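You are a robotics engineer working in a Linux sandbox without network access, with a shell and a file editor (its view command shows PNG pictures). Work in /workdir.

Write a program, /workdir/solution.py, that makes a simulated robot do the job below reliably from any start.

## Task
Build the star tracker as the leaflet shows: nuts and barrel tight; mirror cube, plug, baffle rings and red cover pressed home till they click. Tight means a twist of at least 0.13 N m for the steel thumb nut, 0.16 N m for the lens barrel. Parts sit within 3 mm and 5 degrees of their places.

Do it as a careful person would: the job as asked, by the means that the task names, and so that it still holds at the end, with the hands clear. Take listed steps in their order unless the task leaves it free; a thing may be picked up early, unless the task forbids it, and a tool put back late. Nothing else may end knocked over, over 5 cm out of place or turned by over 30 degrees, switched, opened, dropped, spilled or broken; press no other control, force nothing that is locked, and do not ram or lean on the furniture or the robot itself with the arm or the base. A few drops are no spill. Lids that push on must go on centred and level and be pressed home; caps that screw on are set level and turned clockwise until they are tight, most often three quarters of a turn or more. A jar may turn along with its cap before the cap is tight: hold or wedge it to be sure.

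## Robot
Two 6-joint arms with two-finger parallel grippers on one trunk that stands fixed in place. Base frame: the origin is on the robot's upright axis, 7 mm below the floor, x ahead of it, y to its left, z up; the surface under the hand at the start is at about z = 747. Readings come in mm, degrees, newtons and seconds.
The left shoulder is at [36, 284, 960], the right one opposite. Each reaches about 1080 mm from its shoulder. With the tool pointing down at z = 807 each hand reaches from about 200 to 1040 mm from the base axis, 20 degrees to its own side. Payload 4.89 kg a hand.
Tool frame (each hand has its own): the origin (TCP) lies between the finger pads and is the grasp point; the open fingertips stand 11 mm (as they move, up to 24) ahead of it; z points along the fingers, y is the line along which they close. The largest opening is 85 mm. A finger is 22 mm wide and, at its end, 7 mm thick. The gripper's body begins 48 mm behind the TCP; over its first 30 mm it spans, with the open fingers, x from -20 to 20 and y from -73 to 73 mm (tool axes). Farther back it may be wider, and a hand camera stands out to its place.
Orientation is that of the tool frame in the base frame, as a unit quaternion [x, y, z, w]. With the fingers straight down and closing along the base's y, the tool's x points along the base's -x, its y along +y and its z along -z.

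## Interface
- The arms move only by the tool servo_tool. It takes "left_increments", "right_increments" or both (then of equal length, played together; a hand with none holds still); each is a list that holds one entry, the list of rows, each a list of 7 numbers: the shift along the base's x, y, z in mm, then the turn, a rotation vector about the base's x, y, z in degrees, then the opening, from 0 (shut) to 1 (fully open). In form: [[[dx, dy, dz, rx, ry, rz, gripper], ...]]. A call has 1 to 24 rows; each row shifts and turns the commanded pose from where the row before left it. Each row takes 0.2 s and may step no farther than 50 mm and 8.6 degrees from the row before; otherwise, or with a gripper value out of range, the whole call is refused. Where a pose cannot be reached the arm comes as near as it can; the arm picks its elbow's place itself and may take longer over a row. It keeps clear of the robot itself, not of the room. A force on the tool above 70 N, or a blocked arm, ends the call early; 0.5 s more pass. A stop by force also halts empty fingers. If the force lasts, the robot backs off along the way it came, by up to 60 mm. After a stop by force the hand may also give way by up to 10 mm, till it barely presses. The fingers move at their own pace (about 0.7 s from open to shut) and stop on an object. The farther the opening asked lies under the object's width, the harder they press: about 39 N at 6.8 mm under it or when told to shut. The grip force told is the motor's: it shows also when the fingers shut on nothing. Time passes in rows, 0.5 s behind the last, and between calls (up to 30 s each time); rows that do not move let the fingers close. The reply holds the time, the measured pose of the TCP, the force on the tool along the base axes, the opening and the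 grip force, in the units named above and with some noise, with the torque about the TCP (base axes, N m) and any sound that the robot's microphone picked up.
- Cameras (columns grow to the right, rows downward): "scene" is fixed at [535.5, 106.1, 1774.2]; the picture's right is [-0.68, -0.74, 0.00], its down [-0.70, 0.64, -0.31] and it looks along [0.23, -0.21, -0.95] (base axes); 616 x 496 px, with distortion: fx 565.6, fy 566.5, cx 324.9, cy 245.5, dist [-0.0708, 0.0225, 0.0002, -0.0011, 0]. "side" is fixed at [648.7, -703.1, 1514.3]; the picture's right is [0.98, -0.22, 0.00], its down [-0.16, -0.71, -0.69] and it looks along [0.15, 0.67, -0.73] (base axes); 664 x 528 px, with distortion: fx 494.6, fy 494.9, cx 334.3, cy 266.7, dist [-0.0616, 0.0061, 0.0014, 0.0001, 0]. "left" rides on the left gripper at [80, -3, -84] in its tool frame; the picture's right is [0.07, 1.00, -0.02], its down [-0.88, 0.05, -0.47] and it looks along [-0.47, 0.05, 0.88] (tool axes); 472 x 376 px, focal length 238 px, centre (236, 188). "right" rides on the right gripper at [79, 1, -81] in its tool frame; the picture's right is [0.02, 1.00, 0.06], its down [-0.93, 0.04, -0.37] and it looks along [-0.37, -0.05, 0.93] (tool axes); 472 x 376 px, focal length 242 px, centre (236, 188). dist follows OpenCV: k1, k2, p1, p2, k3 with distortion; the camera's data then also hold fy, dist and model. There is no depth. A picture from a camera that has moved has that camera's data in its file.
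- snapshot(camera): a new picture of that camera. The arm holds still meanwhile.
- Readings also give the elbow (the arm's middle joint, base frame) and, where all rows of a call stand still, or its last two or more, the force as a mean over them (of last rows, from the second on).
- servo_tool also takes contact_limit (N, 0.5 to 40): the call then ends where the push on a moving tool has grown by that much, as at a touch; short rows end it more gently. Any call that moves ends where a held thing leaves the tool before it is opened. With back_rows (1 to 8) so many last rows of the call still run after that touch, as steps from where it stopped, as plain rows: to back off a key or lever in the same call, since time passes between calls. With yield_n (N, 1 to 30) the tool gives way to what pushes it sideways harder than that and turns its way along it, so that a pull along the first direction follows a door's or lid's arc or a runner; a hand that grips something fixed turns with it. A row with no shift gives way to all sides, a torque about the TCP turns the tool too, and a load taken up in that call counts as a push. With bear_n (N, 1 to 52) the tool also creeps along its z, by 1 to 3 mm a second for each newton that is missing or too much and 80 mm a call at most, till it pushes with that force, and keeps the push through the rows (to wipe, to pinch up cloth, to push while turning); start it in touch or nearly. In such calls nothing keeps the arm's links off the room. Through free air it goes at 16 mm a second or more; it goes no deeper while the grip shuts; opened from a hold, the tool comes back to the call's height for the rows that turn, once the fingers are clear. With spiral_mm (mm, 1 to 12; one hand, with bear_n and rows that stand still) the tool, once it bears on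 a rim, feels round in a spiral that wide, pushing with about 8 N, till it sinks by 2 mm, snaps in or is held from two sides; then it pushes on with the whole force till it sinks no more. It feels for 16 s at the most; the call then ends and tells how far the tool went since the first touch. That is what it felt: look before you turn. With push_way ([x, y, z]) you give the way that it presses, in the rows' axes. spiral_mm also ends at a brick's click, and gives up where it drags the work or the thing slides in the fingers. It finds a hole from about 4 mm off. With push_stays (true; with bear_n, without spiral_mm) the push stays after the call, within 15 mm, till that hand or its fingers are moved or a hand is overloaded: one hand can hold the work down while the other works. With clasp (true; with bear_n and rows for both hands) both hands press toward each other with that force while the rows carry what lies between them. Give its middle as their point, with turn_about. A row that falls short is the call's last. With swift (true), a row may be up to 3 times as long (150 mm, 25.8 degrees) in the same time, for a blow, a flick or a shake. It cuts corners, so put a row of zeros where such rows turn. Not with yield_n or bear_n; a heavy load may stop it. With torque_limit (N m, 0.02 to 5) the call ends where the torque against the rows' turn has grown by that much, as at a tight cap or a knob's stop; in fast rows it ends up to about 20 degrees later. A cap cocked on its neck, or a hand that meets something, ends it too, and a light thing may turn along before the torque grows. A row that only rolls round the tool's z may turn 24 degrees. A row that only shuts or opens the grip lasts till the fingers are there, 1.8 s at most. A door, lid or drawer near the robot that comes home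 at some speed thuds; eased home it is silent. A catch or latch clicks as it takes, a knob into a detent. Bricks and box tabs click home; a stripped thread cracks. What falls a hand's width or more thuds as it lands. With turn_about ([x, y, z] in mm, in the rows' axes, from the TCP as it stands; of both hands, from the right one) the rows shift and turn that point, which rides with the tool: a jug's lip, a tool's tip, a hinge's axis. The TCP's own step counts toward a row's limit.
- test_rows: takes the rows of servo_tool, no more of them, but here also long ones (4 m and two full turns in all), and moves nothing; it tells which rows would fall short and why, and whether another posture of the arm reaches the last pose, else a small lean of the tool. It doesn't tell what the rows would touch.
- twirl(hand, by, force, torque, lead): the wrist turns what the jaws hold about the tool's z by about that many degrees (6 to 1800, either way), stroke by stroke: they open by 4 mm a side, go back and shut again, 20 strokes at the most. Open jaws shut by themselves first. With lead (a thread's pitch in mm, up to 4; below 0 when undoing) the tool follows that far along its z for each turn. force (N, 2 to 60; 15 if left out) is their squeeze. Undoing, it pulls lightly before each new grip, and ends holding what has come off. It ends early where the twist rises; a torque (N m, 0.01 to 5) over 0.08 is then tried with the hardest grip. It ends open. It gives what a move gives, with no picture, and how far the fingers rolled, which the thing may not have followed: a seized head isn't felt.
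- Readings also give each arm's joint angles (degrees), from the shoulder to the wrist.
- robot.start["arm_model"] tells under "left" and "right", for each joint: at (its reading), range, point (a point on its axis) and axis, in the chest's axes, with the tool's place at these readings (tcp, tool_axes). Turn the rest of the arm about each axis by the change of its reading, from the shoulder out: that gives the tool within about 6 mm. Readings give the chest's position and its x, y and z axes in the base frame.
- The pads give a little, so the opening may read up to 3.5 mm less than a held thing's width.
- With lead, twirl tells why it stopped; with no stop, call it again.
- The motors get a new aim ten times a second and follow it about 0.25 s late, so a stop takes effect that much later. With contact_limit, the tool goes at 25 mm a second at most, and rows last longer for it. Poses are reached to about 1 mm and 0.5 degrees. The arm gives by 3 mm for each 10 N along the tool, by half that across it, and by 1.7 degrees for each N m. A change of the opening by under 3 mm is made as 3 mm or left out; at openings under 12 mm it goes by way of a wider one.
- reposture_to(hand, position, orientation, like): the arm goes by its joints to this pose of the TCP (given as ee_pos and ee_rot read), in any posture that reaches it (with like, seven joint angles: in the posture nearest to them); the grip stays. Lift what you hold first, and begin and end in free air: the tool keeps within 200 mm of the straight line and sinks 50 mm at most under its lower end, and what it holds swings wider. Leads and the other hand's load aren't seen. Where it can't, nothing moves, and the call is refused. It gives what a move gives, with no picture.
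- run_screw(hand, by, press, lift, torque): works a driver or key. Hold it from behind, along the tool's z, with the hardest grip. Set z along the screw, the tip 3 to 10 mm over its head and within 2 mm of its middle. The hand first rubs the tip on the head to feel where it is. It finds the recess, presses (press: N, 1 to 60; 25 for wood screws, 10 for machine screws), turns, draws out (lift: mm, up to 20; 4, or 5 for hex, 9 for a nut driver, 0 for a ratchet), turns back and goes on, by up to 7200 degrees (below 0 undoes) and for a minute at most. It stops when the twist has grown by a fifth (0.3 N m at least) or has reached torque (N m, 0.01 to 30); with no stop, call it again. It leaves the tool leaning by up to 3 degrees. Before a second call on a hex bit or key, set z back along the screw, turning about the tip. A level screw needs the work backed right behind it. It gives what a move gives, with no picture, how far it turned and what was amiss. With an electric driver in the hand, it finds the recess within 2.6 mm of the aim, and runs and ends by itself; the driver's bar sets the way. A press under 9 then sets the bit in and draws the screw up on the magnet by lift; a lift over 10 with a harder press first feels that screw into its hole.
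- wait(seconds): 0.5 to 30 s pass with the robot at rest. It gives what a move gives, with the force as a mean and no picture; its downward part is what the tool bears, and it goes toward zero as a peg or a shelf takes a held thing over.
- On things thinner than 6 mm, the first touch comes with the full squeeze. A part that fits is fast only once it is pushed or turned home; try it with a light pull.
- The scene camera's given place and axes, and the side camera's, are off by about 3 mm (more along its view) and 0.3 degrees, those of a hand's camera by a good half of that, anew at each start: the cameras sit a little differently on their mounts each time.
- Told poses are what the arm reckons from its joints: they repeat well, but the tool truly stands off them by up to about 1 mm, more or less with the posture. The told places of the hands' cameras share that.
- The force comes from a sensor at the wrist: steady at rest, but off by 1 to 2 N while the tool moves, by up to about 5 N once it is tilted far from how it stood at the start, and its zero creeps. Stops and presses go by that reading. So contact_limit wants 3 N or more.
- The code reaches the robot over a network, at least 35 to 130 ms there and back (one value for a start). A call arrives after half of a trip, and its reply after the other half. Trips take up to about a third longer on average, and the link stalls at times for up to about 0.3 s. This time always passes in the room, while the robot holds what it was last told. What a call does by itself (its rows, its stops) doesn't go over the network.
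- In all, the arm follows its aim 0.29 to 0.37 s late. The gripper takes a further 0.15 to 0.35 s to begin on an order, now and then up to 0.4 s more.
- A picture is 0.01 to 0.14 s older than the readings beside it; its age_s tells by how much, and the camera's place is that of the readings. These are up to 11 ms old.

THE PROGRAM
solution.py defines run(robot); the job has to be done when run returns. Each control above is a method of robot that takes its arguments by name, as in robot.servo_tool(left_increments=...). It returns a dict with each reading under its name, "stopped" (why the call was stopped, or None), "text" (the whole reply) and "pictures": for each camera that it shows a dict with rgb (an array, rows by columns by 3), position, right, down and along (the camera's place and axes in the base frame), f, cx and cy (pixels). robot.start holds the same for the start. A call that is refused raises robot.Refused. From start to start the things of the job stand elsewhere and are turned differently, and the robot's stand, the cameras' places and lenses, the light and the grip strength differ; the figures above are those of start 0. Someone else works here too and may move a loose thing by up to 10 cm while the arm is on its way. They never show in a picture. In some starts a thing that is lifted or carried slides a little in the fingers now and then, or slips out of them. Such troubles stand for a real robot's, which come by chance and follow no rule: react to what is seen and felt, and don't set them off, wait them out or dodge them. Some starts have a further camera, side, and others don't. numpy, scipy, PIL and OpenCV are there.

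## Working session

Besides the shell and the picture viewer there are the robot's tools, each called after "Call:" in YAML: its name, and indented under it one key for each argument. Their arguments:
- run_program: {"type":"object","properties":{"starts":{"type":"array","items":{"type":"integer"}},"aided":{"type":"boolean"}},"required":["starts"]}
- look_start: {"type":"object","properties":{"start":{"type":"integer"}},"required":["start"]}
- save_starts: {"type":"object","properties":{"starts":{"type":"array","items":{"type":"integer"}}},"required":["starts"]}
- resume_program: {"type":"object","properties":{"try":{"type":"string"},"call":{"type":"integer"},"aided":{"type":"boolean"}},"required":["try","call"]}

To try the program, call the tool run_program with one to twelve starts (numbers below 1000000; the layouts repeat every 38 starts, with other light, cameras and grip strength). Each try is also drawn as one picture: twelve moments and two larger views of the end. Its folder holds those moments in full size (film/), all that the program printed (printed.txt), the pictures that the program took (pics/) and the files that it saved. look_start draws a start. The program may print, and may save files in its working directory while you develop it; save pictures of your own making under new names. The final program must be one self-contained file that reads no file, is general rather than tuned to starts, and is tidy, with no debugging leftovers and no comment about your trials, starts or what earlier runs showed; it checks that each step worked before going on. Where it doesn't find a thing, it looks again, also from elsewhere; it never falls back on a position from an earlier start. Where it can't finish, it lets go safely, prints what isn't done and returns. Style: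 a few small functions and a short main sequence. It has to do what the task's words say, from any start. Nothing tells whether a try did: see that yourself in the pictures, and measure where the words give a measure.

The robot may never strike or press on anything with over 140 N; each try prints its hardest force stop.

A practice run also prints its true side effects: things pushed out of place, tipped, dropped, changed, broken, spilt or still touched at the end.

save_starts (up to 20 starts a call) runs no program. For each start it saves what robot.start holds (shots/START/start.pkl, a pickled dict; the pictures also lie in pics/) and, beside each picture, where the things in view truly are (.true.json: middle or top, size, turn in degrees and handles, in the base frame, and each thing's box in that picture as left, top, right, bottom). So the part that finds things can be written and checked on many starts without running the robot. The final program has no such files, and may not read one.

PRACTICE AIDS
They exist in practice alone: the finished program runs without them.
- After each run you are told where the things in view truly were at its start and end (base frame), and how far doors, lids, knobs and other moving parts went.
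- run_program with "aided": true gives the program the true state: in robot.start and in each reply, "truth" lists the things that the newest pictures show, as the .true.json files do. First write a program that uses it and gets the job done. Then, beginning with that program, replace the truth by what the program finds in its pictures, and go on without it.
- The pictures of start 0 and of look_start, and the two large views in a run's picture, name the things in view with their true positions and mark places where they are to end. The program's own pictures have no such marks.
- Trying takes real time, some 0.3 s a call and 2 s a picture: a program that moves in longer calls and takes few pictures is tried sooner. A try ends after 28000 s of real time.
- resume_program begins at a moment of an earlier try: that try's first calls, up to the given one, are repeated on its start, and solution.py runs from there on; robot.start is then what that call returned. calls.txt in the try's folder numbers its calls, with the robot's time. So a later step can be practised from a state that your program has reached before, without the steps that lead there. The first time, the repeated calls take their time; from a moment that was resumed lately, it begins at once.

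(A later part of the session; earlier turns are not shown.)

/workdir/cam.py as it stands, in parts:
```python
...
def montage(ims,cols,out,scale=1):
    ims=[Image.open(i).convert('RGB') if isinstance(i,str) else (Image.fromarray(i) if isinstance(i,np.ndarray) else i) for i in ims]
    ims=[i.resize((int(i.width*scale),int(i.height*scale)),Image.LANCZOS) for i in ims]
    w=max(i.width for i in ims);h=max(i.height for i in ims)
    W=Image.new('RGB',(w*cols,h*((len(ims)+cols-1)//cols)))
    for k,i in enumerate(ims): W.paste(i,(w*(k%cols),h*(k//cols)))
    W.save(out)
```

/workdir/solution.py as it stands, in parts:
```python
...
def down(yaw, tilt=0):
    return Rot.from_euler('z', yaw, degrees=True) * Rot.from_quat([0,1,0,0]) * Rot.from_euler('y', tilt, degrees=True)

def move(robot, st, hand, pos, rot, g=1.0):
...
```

View /workdir/v/a.png

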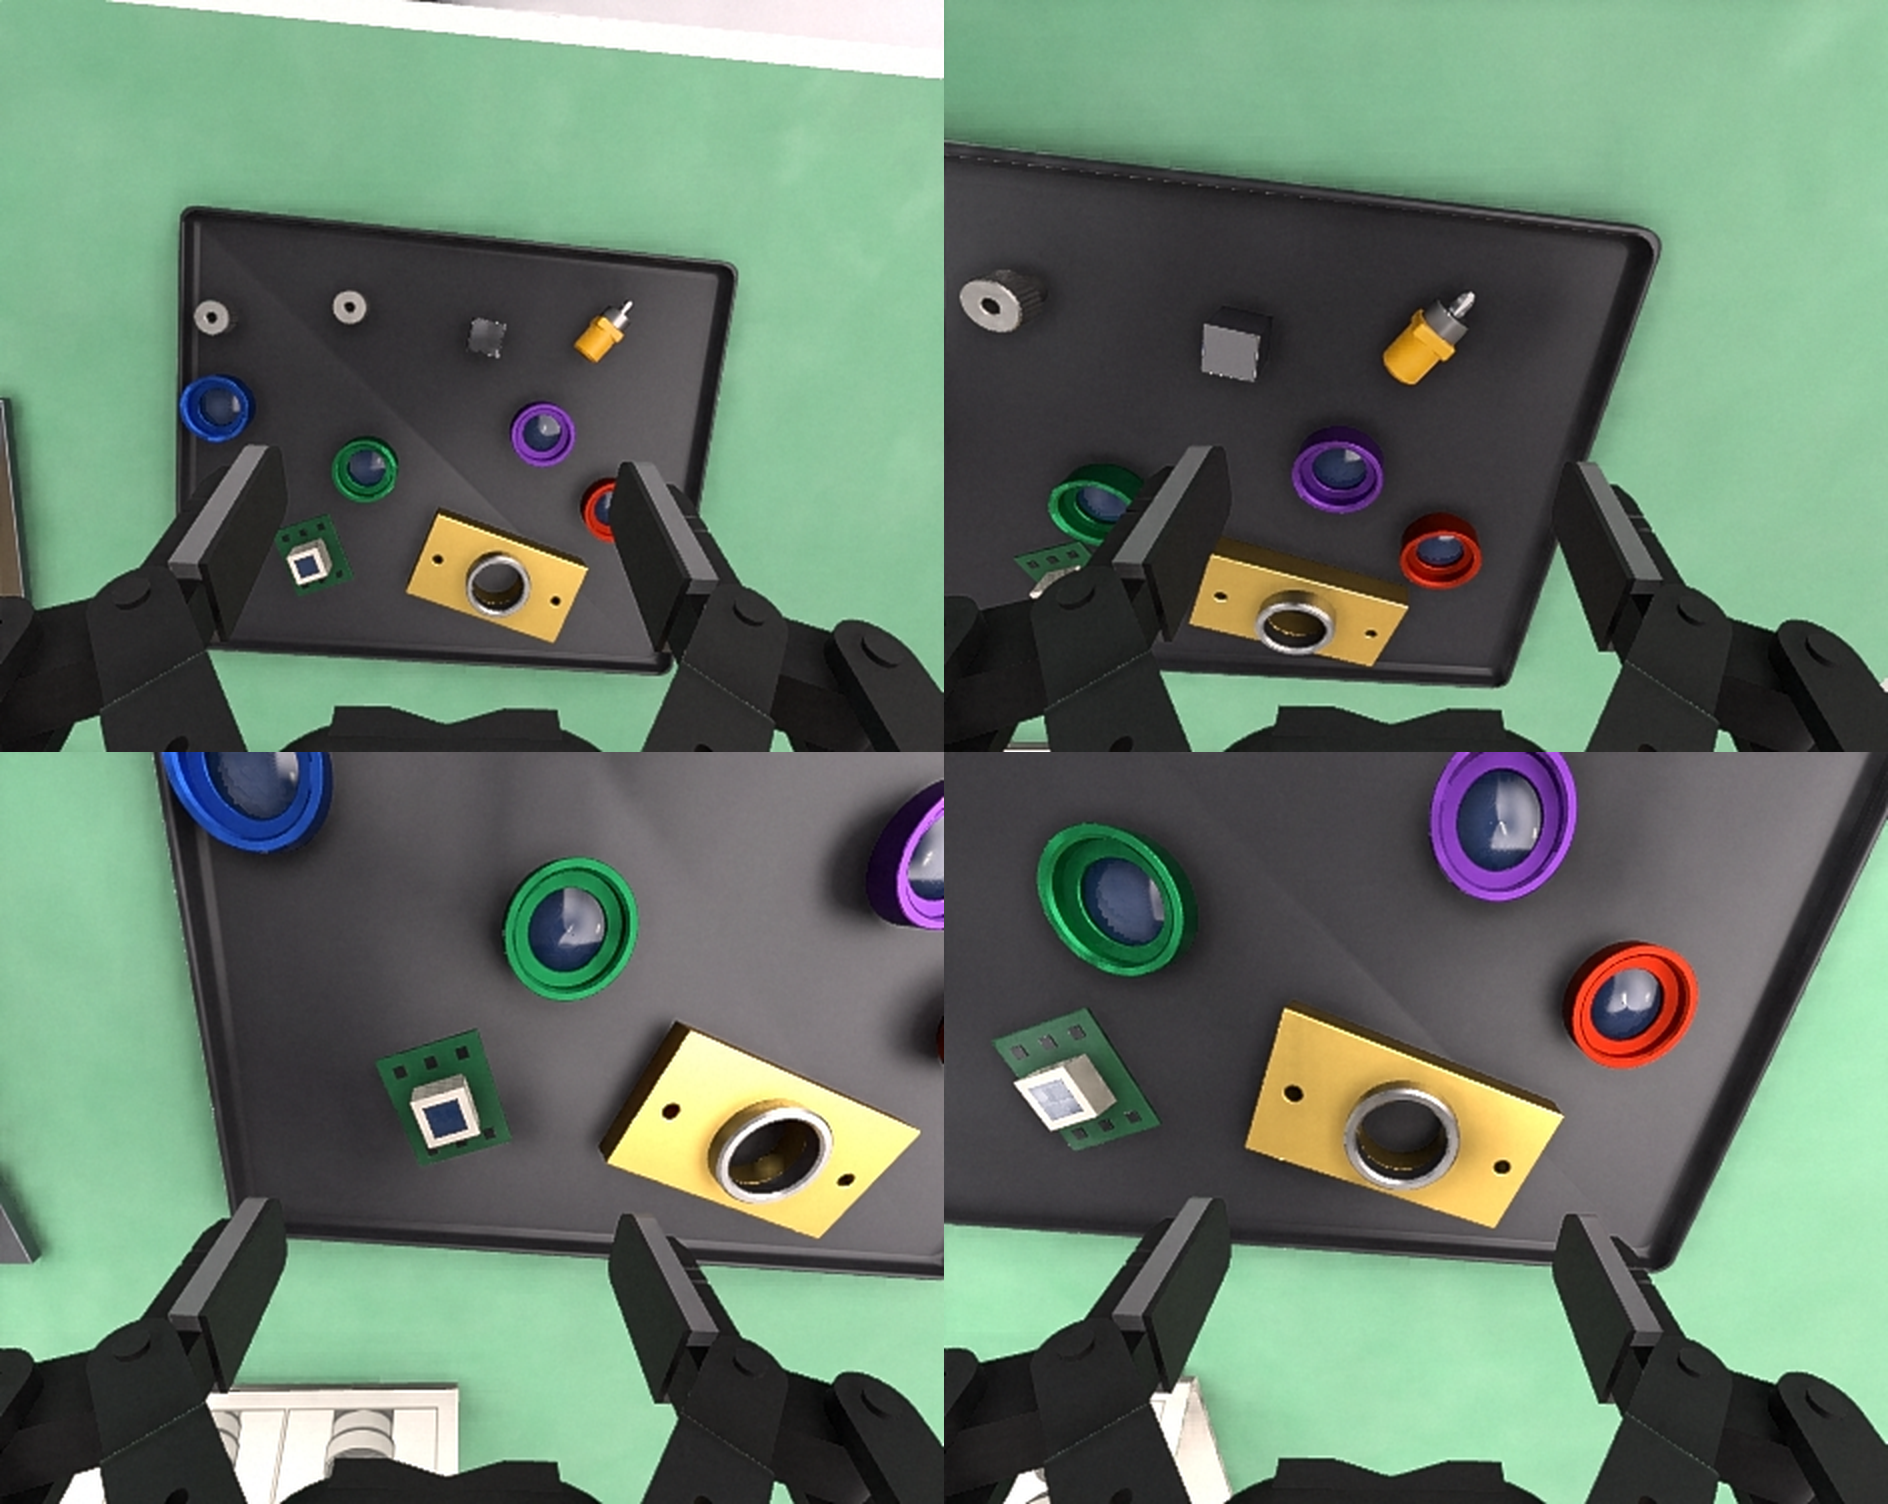

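View /workdir/v/b.png

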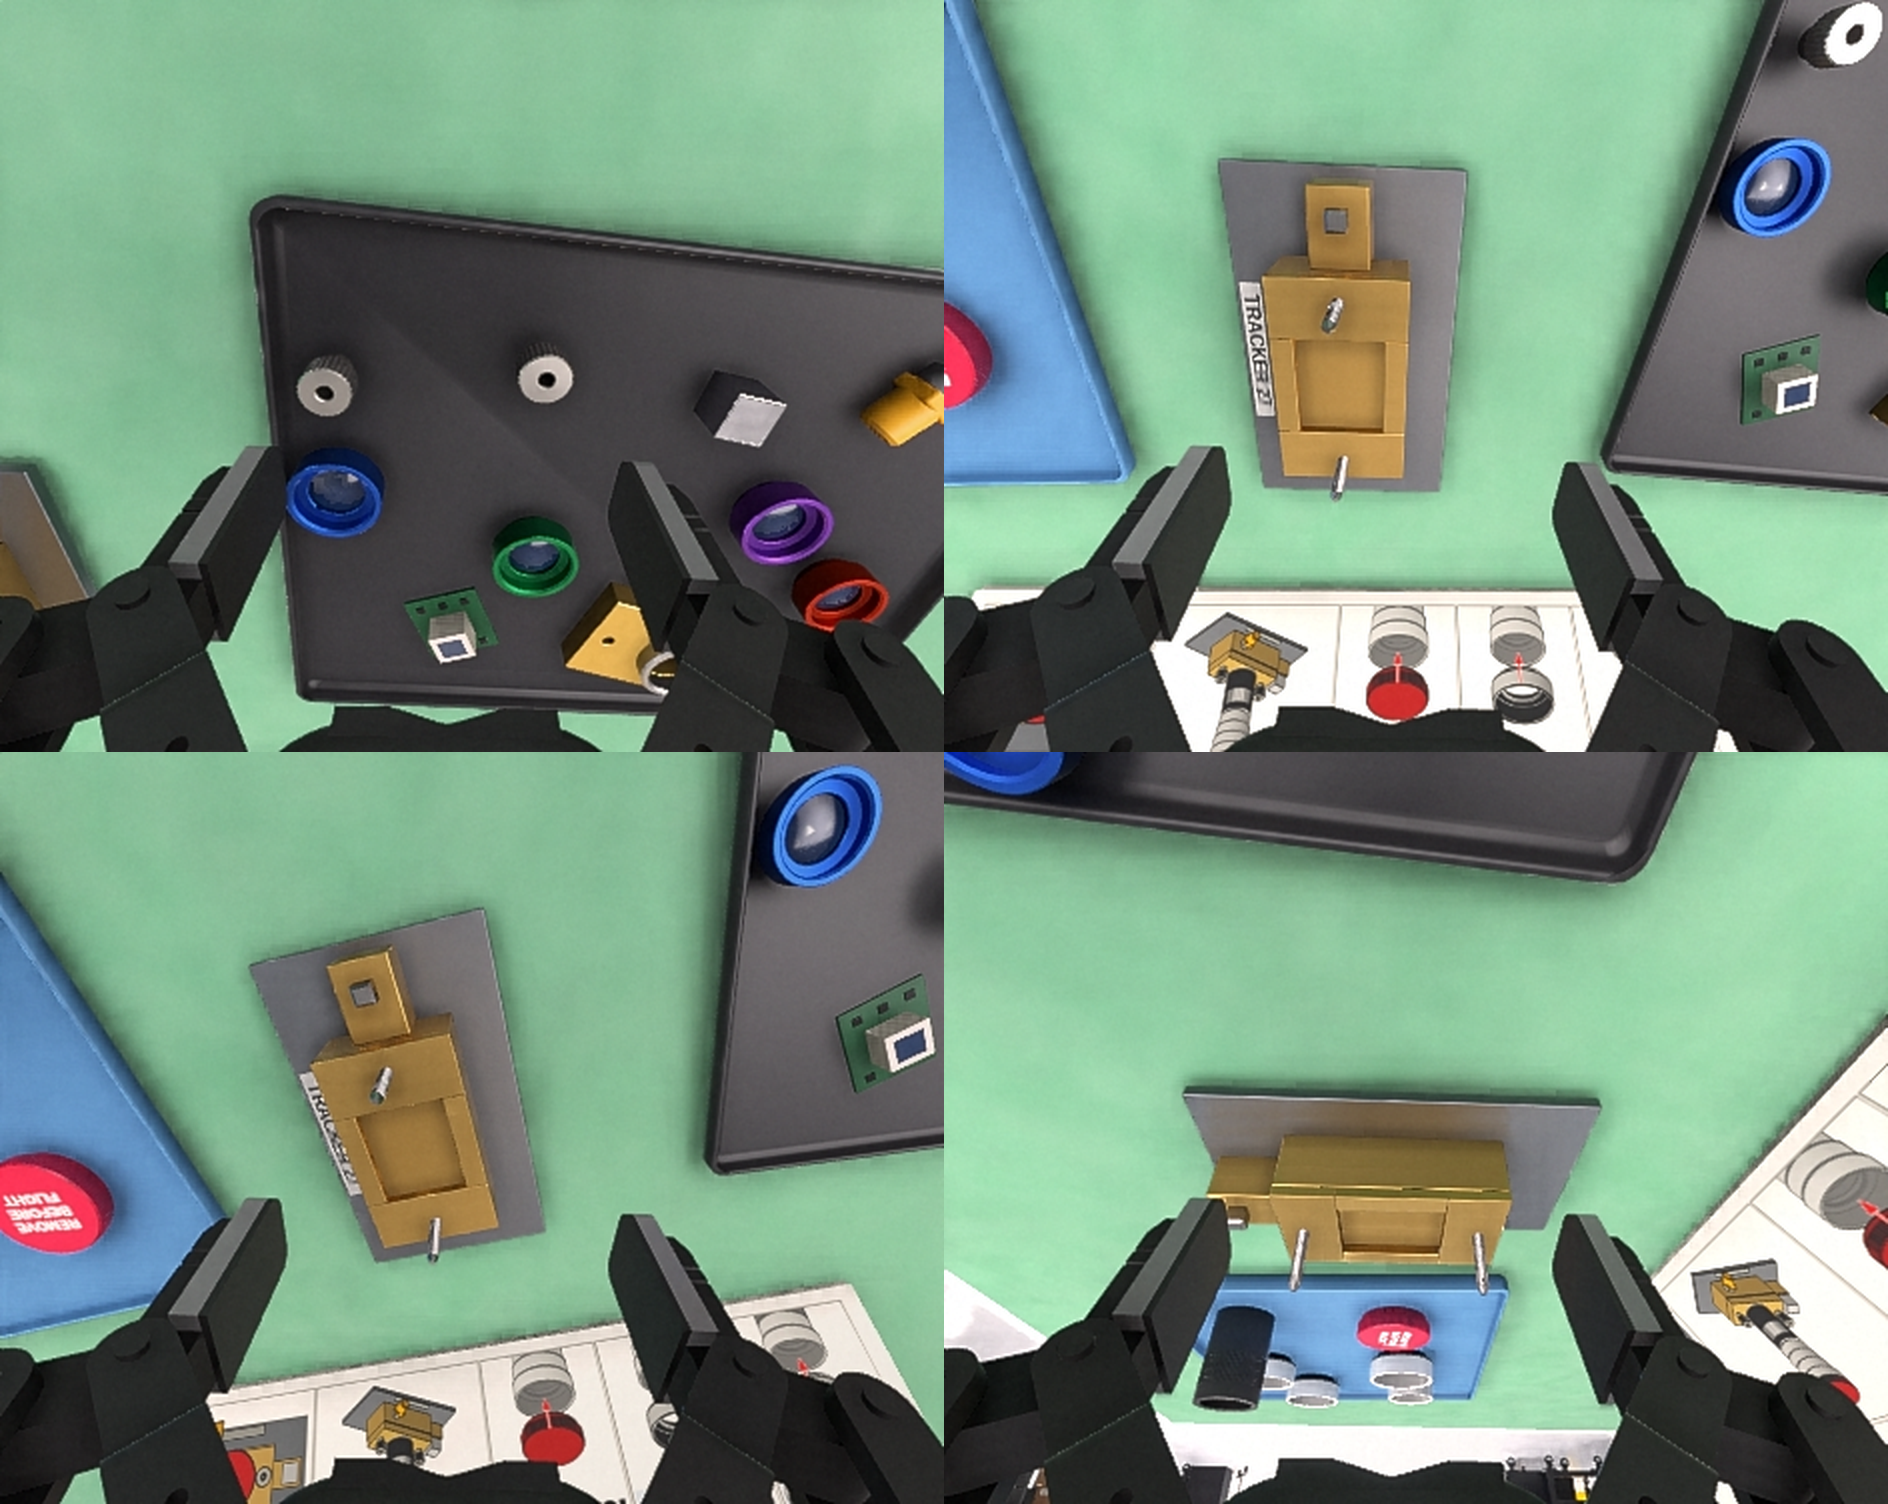

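View /workdir/v/c.png

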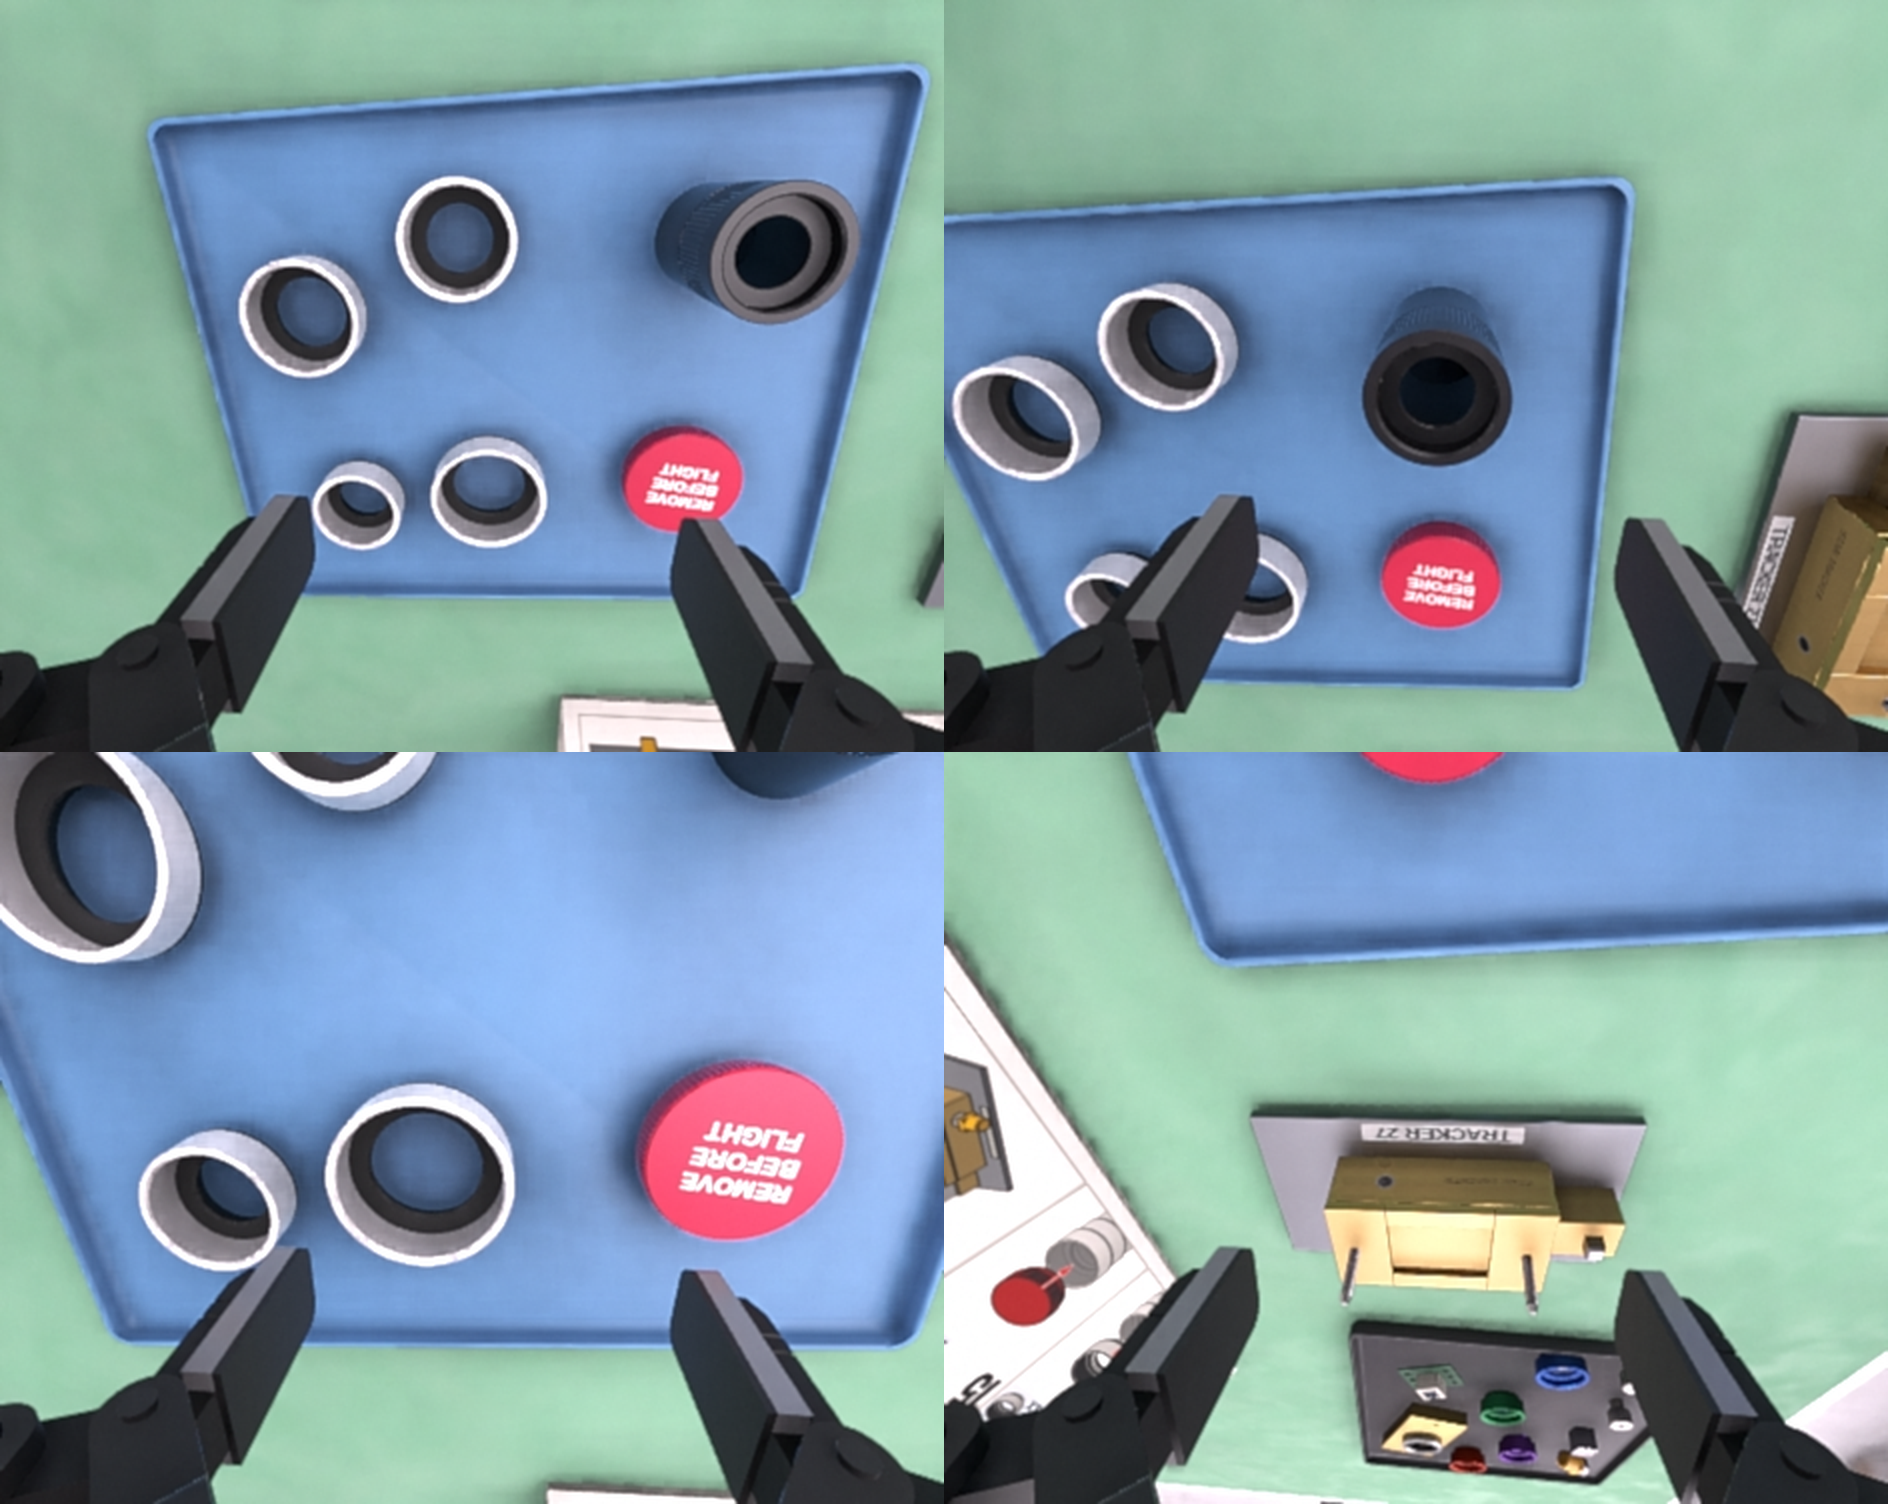

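View /workdir/v/d.png

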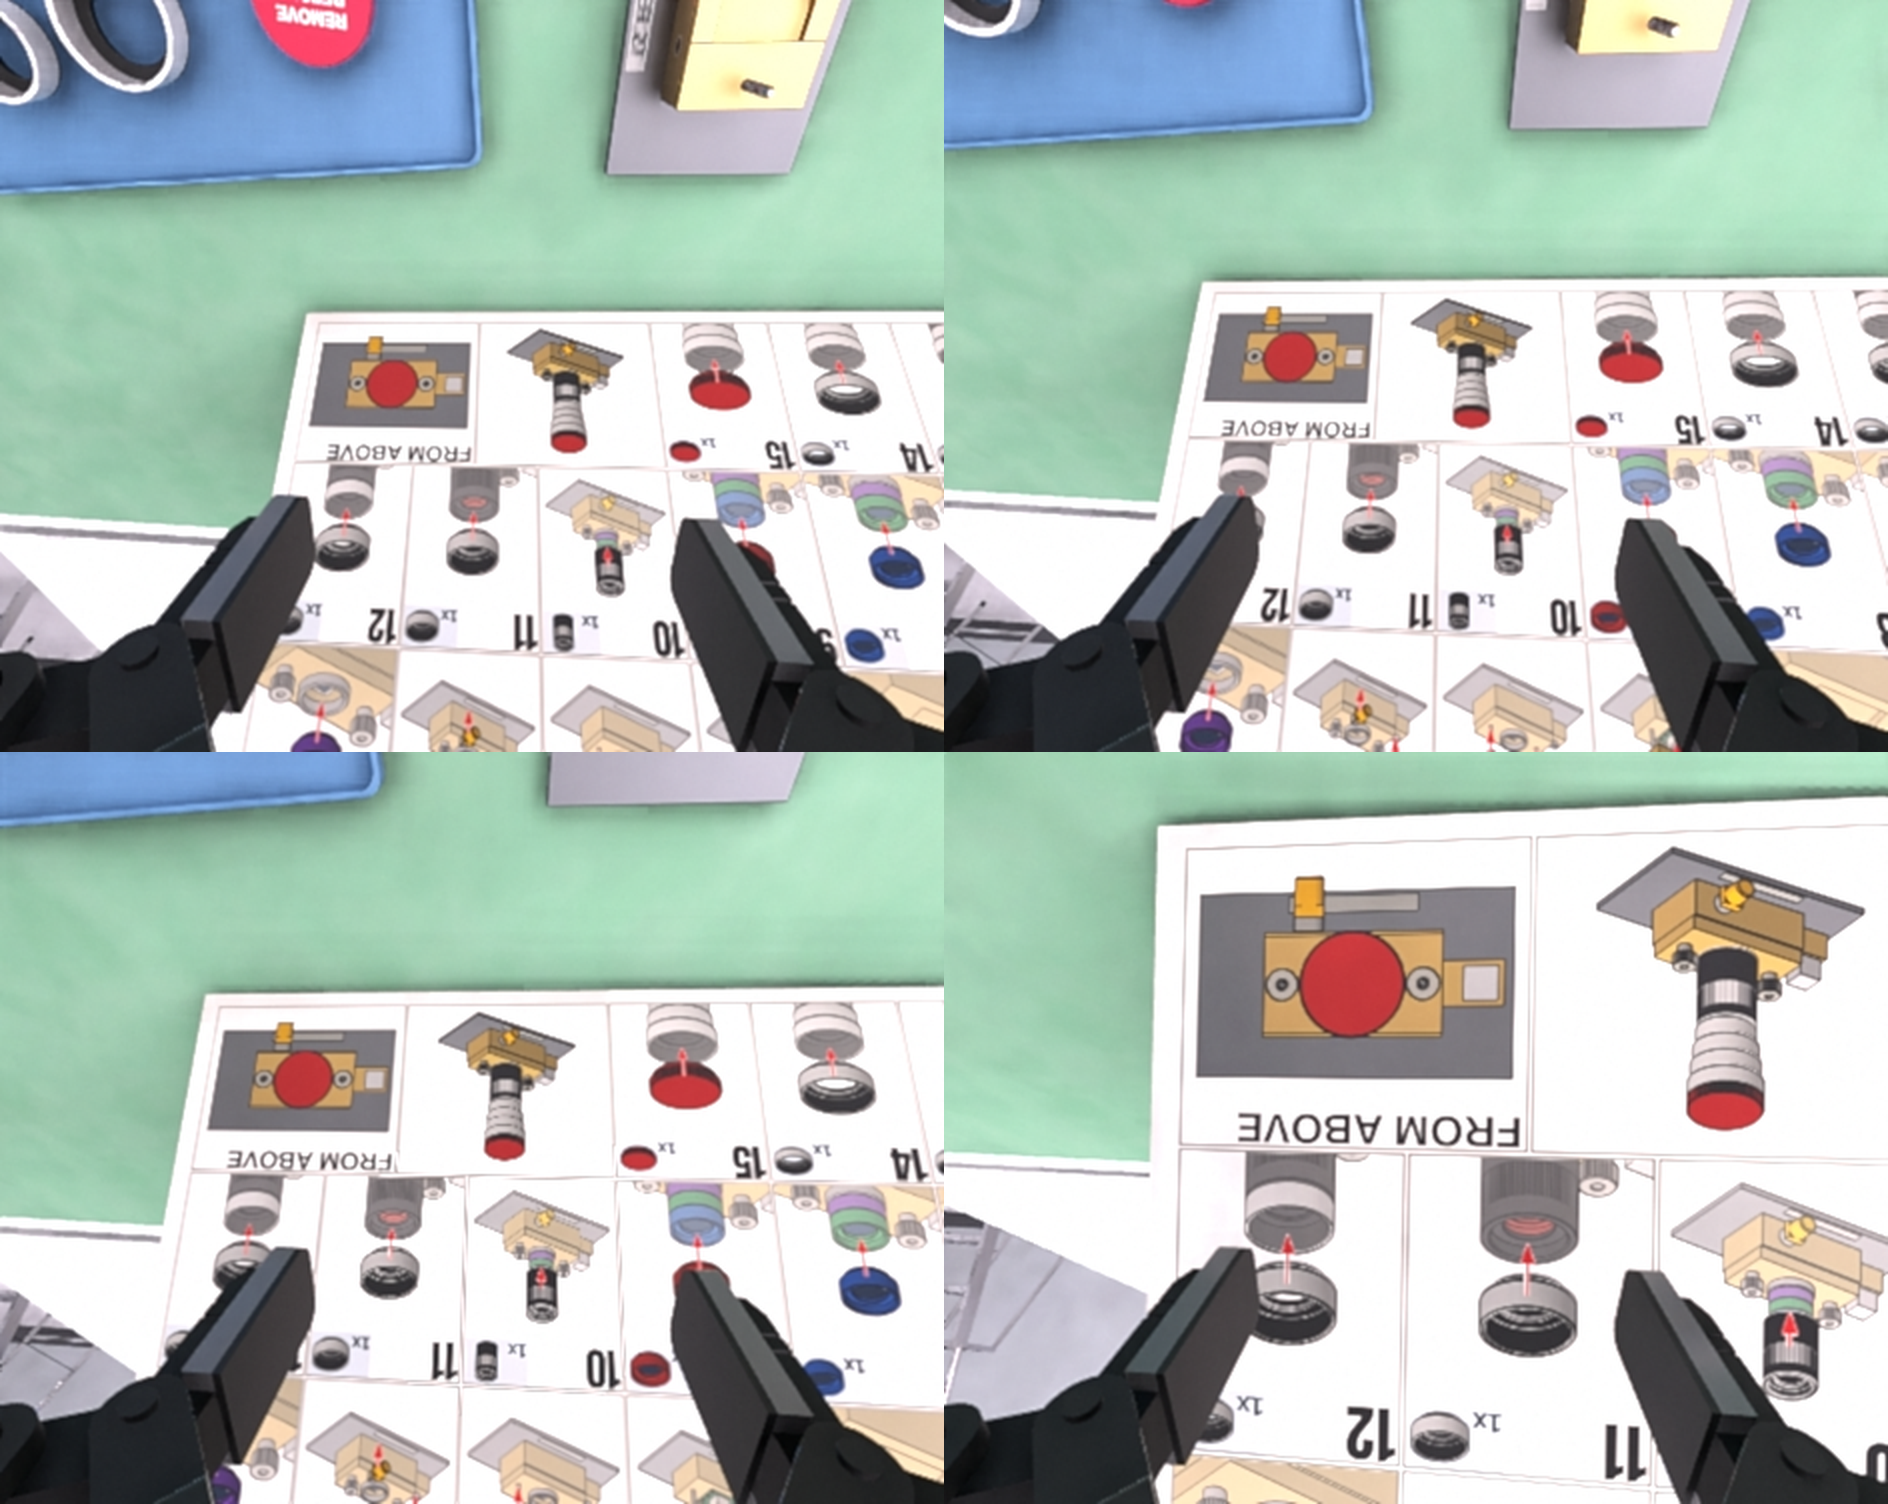

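```bash
cd /workdir; python3 - <<'E'
s=open('solution.py').read()
i=s.index("def run")
s=s[:i]+'''
def show(st,h,tag=''):
    print(tag,st['clock'],st['stopped'],st[h+'_ee_pos'],np.round((Rot.from_quat(st[h+'_ee_rot'])*down(0).inv()).as_rotvec(degrees=True),2),st[h+'_ft_force'],st[h+'_ft_torque'],st[h+'_grip_width'],st[h+'_gripper_force'])
def run(robot):
    st=robot.start
    def snap(h):
        r=robot.snapshot(camera=h); return r
    def rows(h,r,**k):
        st=robot.servo_tool(**{h+'_increments':[r]},**k); show(st,h); return st
    R=down(0,-60)
    st=move(robot,st,'left',[900,140,1020],R)
    for p,yaw in (([1085,130,985],-10),([1075,60,985],-18),([1040,-30,985],-25)):
        st=move(robot,st,'left',p,down(yaw,-60)); snap('left')
    st=move(robot,st,'left',[700,250,950],down(0))
    st=move(robot,st,'right',[900,-200,1020],R)
    for p,yaw in (([1100,-190,985],10),([1085,-110,985],15)):
        st=move(robot,st,'right',p,down(yaw,-60)); snap('right')
    st=move(robot,st,'right',[800,-100,950],down(0))
    print(robot.test_rows(right_increments=[[[300,0,0,0,0,0,1]]]))
    print(st['right_ee_rot'], snap('right')['pictures']['right']['along'])
    Z=[0]*6
    for i in range(2): st=rows('right',[Z+[1]])
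    for i in range(4): st=rows('right',[[.2,.2,.2,0,0,0,1]])
    for i in range(4): st=rows('right',[[-.2,-.2,-.2,0,0,0,1]])
    for g in (.75,.5,.3,.2,0):
        st=rows('right',[Z+[g]]); snap('right')
    st=move(robot,st,'right',[740,-50,790],down(0),0)
    for g in (0,.2,.4,.6,.8,1):
        st=rows('right',[Z+[g]])
        st=rows('right',[[0,0,-2,0,0,0,g]]*20,contact_limit=4); print(st['text'][:200] if g==0 else '')
        st=rows('right',[Z+[g]]*2)
        st=move(robot,st,'right',[740,-50,780],down(0),g)
    st=move(robot,st,'right',[740,-50,850],down(0),0)
    st=move(robot,st,'right',[873,-100,850],down(90),0)
    st=move(robot,st,'right',[873,-100,790],down(90),0)
    st=rows('right',[[0,1,0,0,0,0,0]]*20,contact_limit=3)
    for i in range(8): st=rows('right',[[0,.7,0,0,0,0,0]]+[Z+[0]]*2)
    st=move(robot,st,'right',[873,-110,850],down(90),0)
'''
open('solution.py','w').write(s)
E
```

```text
(no output)
```

Call:
run_program:
  starts: [0]
  aided: true

```text
start 0: the program ran to its end; ended at 97 s after 74 calls; force stops 0; side effects: none; picture: runs/004_start0/film.png
truly, at the start (base frame, mm): tracker housing middle [873.0, -48.0, 778.0], turned 2.0 degrees; detector board middle [875.0, 157.0, 758.0], turned -159.0 degrees; lens mount middle [881.0, 260.0, 761.0], turned -109.0 degrees; purple lens cell middle [796.0, 279.0, 759.0], turned 7.0 degrees; green lens cell middle [820.0, 186.0, 759.0], turned -91.0 degrees; blue lens cell middle [790.0, 110.0, 759.0], turned -172.0 degrees; red lens cell middle [837.0, 322.0, 759.0], turned -151.0 degrees; steel thumb nut middle [743.0, 111.0, 760.0], turned -76.0 degrees; steel thumb nut middle [735.0, 177.0, 760.0], turned 23.0 degrees; lens barrel middle [770.0, -237.0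, 780.0], turned -139.0 degrees; smallest baffle ring middle [901.0, -386.0, 762.0], turned 124.0 degrees; small baffle ring middle [773.0, -338.0, 762.0], turned 128.0 degrees; large baffle ring middle [806.0, -403.0, 762.0], turned -160.0 degrees; largest baffle ring middle [890.0, -322.0, 762.0], turned -169.0 degrees; baffle cover middle [880.0, -233.0, 759.0], turned -96.0 degrees; mirror cube middle [746.0, 246.0, 760.0], turned 170.0 degrees
truly, at the end (base frame, mm): tracker housing middle [873.0, -44.0, 778.0], turned 1.0 degrees; detector board middle [875.0, 157.0, 758.0], turned -159.0 degrees; lens mount middle [881.0, 260.0, 761.0], turned -109.0 degrees; purple lens cell middle [796.0, 279.0, 759.0], turned 7.0 degrees; green lens cell middle [820.0, 186.0, 759.0], turned -91.0 degrees; blue lens cell middle [790.0, 110.0, 759.0], turned -172.0 degrees; red lens cell middle [837.0, 322.0, 759.0], turned -151.0 degrees; steel thumb nut middle [743.0, 111.0, 760.0], turned -76.0 degrees; steel thumb nut middle [735.0, 177.0, 760.0], turned 23.0 degrees; lens barrel middle [770.0, -237.0, 780.0], turned -139.0 degrees; smallest baffle ring middle [901.0, -386.0, 762.0], turned 124.0 degrees; small baffle ring middle [773.0, -338.0, 762.0], turned 128.0 degrees; large baffle ring middle [806.0, -403.0, 762.0], turned -160.0 degrees; largest baffle ring middle [890.0, -322.0, 762.0], turned -169.0 degrees; baffle cover middle [880.0, -233.0, 759.0], turned -96.0 degrees; mirror cube middle [746.0, 246.0, 760.0], turned 170.0 degrees
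 pose now lies on the row's line, as far along as the tool got [740.3, -50.5, 767.9] [-0.34  0.11 -0.23] [0.4, 0.2, 1.0] [-0.02, 0.05, 0.01] 50.8 0.7

 60.2 None [740.3, -50.5, 767.9] [-0.34  0.11 -0.23] [0.0, -0.3, 0.4] [0.04, 0.01, 0.01] 50.8 0.1
None [740.1, -49.8, 779.9] [740, -50, 780]
 62.6 None [740.3, -49.9, 780.1] [ 0.   -0.23 -0.23] [0.2, 0.1, -0.3] [-0.02, 0.01, -0.02] 68.1 0.0
 65.3 stopped in row 10 (right hand): the force on the tool changed by as much as was asked; the commanded pose now lies on the row's line, as far along as the tool got [740.4, -49.7, 763.7] [-0.11 -0.23 -0.23] [0.2, 0.2, 0.8] [-0.01, 0.01, 0.0] 68.1 0.3

 66.5 None [740.4, -49.7, 763.7] [-0.11 -0.23 -0.23] [0.1, -0.1, 0.0] [0.0, 0.01, 0.02] 68.1 0.3
None [739.9, -50.1, 780.1] [740, -50, 780]
 68.8 None [740.1, -50.0, 780.1] [0.34 0.11 0.34] [-0.3, -0.1, -0.8] [0.0, -0.05, -0.01] 84.9 0.1
 72.1 stopped in row 13 (right hand): the force on the tool changed by as much as was asked; the commanded pose now lies on the row's line, as far along as the tool got [739.8, -49.8, 758.0] [0.23 0.11 0.34] [0.3, -0.1, 1.0] [-0.01, 0.03, 0.01] 85.1 0.7

 73.3 None [739.8, -49.8, 758.1] [0.34 0.11 0.34] [-0.2, -0.2, 0.3] [0.0, -0.02, 0.01] 85.1 0.8
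None [739.9, -49.9, 780.2] [740, -50, 780]
None [739.9, -50.3, 849.6] [740, -50, 850]
None [873.1, -99.3, 849.9] [873, -100, 850]
None [873.0, -100.7, 790.0] [873, -100, 790]
 84.8 stopped in row 18 (right hand): the force on the tool changed by as much as was asked; the commanded pose now lies on the row's line, as far along as the tool got [873.1, -85.5, 789.7] [ 0.   -0.38 89.68] [0.0, -0.8, 0.3] [0.13, -0.01, -0.02] 0.0 30.4
 86.2 None [873.2, -85.8, 789.8] [ 0.   -0.38 89.68] [0.5, -1.0, 0.1] [0.16, 0.07, -0.01] 0.0 30.2
 87.5 None [873.2, -85.0, 789.9] [-0.13 -0.25 89.68] [0.6, -2.7, 0.6] [-0.02, 0.0, 0.0] 0.0 30.4
 88.9 None [873.2, -84.7, 790.0] [-0.13 -0.13 89.68] [0.2, -3.9, 1.0] [-0.03, 0.01, 0.0] 0.0 30.0
 90.3 None [873.1, -84.0, 790.0] [-0.13 -0.13 89.68] [0.6, -3.7, 0.6] [-0.02, 0.04, 0.0] 0.0 29.9
 91.7 None [873.1, -83.7, 790.1] [-0.13 -0.13 89.68] [0.5, -4.0, 0.7] [0.0, 0.02, 0.0] 0.0 30.3
 93.1 None [873.2, -83.2, 790.0] [-0.13 -0.13 89.68] [0.8, -3.8, 0.0] [0.07, 0.05, 0.0] 0.0 29.6
 94.5 None [873.3, -82.1, 790.2] [ 0.   -0.13 89.68] [0.9, -3.7, 1.2] [-0.07, 0.02, -0.01] 0.0 30.1
 95.8 None [873.3, -82.1, 790.2] [ 0.   -0.13 89.68] [0.8, -4.0, 1.2] [-0.02, 0.02, -0.01] 0.0 29.1
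None [872.7, -108.1, 849.4] [873, -110, 850]
```

```bash
cd /workdir; sed -e 's/stopped in row.*tool got/STOP/' runs/004_start0/printed.txt | head -64 | cut -c1-400; python3 -c "
from cam import *
import glob
f=sorted(glob.glob('runs/004_start0/pics/*.png'))
f=[x for x in f if '/000_' not in x]
montage([Image.open(x).rotate(180) for x in (f[0],f[1],f[3],f[4])],2,'v/a.png',2); montage(f[5:11],3,'v/b.png',1)
"
```

```text
None [899.6, 140.0, 1019.4] [900, 140, 1020]
None [1085.8, 129.8, 985.7] [1085, 130, 985]
None [1074.5, 60.3, 983.6] [1075, 60, 985]
None [1040.1, -29.8, 985.9] [1040, -30, 985]
None [700.2, 250.0, 949.9] [700, 250, 950]
None [899.6, -200.6, 1020.3] [900, -200, 1020]
None [1101.1, -190.3, 983.3] [1100, -190, 985]
None [1085.0, -109.6, 985.5] [1085, -110, 985]
None [799.8, -100.4, 951.7] [800, -100, 950]
{'stopped': None, 'text': 'right hand would fall short: row 1 (row 1: joint 3 at its end (1 is at the shoulder); short by 205.0 mm and 0.0 degrees; no clear posture reaches the last pose from here)', 'right hand would fall short': 'row 1 (row 1: joint 3 at its end (1 is at the shoulder); short by 205.0 mm and 0.0 degrees; no clear posture reaches the last pose from here)', 'truth': [{'name': 'trac
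[0.001, 1.0, -0.001, 0.004] [ 0.372  -0.0531 -0.9267]
 19.9 None [800.0, -100.3, 951.4] [-0.11 -0.23 -0.11] [0.3, -0.1, -0.3] [0.04, 0.04, -0.01] 85.1 0.0
 20.9 None [800.0, -100.2, 951.4] [-0.11 -0.23 -0.11] [0.4, 0.0, 0.0] [0.02, 0.05, 0.0] 85.1 0.1
 21.9 None [800.0, -100.3, 951.4] [-0.11 -0.23 -0.11] [0.5, -0.2, -0.3] [0.04, 0.06, 0.0] 85.1 0.0
 22.9 None [800.5, -99.5, 951.2] [-0.11 -0.23 -0.11] [-0.1, 0.1, -0.1] [0.0, -0.03, 0.01] 85.1 0.1
 23.9 None [800.5, -99.5, 951.4] [-0.11 -0.23 -0.11] [0.0, 0.0, 0.4] [0.0, -0.01, 0.0] 85.1 0.1
 24.9 None [800.5, -99.5, 951.3] [-0.11 -0.23 -0.11] [0.2, -0.1, 0.2] [0.02, 0.02, 0.0] 85.1 0.0
 25.8 None [800.5, -99.5, 951.3] [-0.11 -0.23 -0.11] [0.4, 0.0, 0.0] [0.01, 0.05, 0.0] 85.1 0.0
 26.8 None [800.5, -99.5, 951.3] [-0.11 -0.23 -0.11] [0.1, -0.2, -0.1] [0.03, 0.0, 0.0] 85.1 0.0
 27.8 None [800.5, -99.5, 951.3] [-0.11 -0.23 -0.11] [-0.1, 0.2, 0.0] [-0.02, -0.03, 0.01] 85.1 0.1
 28.8 None [799.7, -100.3, 951.4] [-0.11 -0.23 -0.23] [0.2, 0.0, -0.5] [0.02, 0.02, 0.0] 85.1 0.0
 30.2 None [799.7, -100.3, 951.4] [-0.11 -0.23 -0.23] [0.0, 0.1, 0.0] [-0.01, 0.0, 0.0] 64.4 0.1
 31.7 None [799.7, -100.4, 950.9] [-0.11 -0.23 -0.23] [0.4, -0.1, 0.0] [0.01, 0.05, 0.0] 42.1 0.2
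 33.2 None [799.7, -100.4, 950.9] [-0.11 -0.23 -0.23] [0.6, 0.1, 0.0] [-0.01, 0.08, 0.0] 25.3 0.0
 34.7 None [799.7, -100.4, 950.9] [-0.11 -0.23 -0.23] [0.1, 0.0, 0.1] [0.01, 0.01, 0.0] 17.2 0.0
 36.2 None [799.7, -100.4, 950.9] [-0.11 -0.23 -0.23] [0.2, 0.0, -0.2] [0.01, 0.03, 0.0] 0.0 29.1
None [740.1, -49.6, 790.4] [740, -50, 790]
 38.9 None [740.1, -49.6, 790.4] [0.34 0.23 0.34] [0.1, -0.2, 0.1] [0.03, 0.0, 0.01] 0.0 29.4
 41.9 STOP [740.2, -49.2, 770.8] [0.34 0.23 0.34] [0.0, 0.1, 0.9] [-0.02, 0.02, 0.02] 0.0 29.5
clock: 41.9
left_ee_pos: [700.1, 250.1, 950.1]
left_ee_rot: [0.002, 1.0, 0.0, -0.001]
left_ft_force: [0.1, 0.4, 0.5]
left_ft_torque: [-0.07, 0.01, 0.0]
left_grip_width: 85.1
left_gripper_force: 0.0
le
 43.1 None [740.3, -49.2, 770.8] [0.34 0.23 0.34] [0.0, 0.3, 0.4] [-0.04, 0.0, 0.02] 0.0 29.3
None [739.7, -50.3, 779.7] [740, -50, 780]
 45.5 None [739.7, -50.2, 779.8] [-0.11 -0.23 -0.23] [0.2, -0.4, -0.3] [0.05, 0.03, -0.01] 16.8 0.0
 47.5 STOP [740.0, -50.1, 771.1] [-0.11 -0.23 -0.23] [0.1, -0.3, 0.9] [0.05, 0.05, 0.01] 16.8 0.0

 48.7 None [740.0, -50.1, 771.1] [-0.11 -0.23 -0.23] [-0.1, -0.4, 0.3] [0.06, -0.01, 0.01] 16.8 0.0
None [739.6, -50.2, 780.1] [740, -50, 780]
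 51.0 None [739.7, -50.2, 780.2] [0.34 0.23 0.34] [-0.4, 0.5, -0.6] [-0.07, -0.06, -0.01] 34.0 0.1
 53.1 STOP [739.6, -50.0, 770.0] [0.23 0.23 0.34] [-0.3, 0.2, 1.0] [-0.03, -0.03, 0.0] 34.0 0.1

 54.3 None [739.6, -50.1, 770.0] [0.34 0.23 0.34] [-0.3, -0.1, 0.3] [0.01, -0.03, 0.0] 34.0 0.0
None [740.6, -50.6, 780.4] [740, -50, 780]
 56.7 None [740.6, -50.5, 780.4] [-0.34  0.11 -0.23] [0.1, 0.1, -0.6] [0.0, 0.03, -0.02] 50.8 0.1
 59.0 STOP [740.3, -50.5, 767.9] [-0.34  0.11 -0.23] [0.4, 0.2, 1.0] [-0.02, 0.05, 0.01] 50.8 0.7

 60.2 None [740.3, -50.5, 767.9] [-0.34  0.11 -0.23] [0.0, -0.3, 0.4] [0.04, 0.01, 0.01] 50.8 0.1
None [740.1, -49.8, 779.9] [740, -50, 780]
 62.6 None [740.3, -49.9, 780.1] [ 0.   -0.23 -0.23] [0.2, 0.1, -0.3] [-0.02, 0.01, -0.02] 68.1 0.0
 65.3 STOP [740.4, -49.7, 763.7] [-0.11 -0.23 -0.23] [0.2, 0.2, 0.8] [-0.01, 0.01, 0.0] 68.1 0.3

 66.5 None [740.4, -49.7, 763.7] [-0.11 -0.23 -0.23] [0.1, -0.1, 0.0] [0.0, 0.01, 0.02] 68.1 0.3
None [739.9, -50.1, 780.1] [740, -50, 780]
 68.8 None [740.1, -50.0, 780.1] [0.34 0.11 0.34] [-0.3, -0.1, -0.8] [0.0, -0.05, -0.01] 84.9 0.1
 72.1 STOP [739.8, -49.8, 758.0] [0.23 0.11 0.34] [0.3, -0.1, 1.0] [-0.01, 0.03, 0.01] 85.1 0.7

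 73.3 None [739.8, -49.8, 758.1] [0.34 0.11 0.34] [-0.2, -0.2, 0.3] [0.0, -0.02, 0.01] 85.1 0.8
None [739.9, -49.9, 780.2] [740, -50, 780]
```

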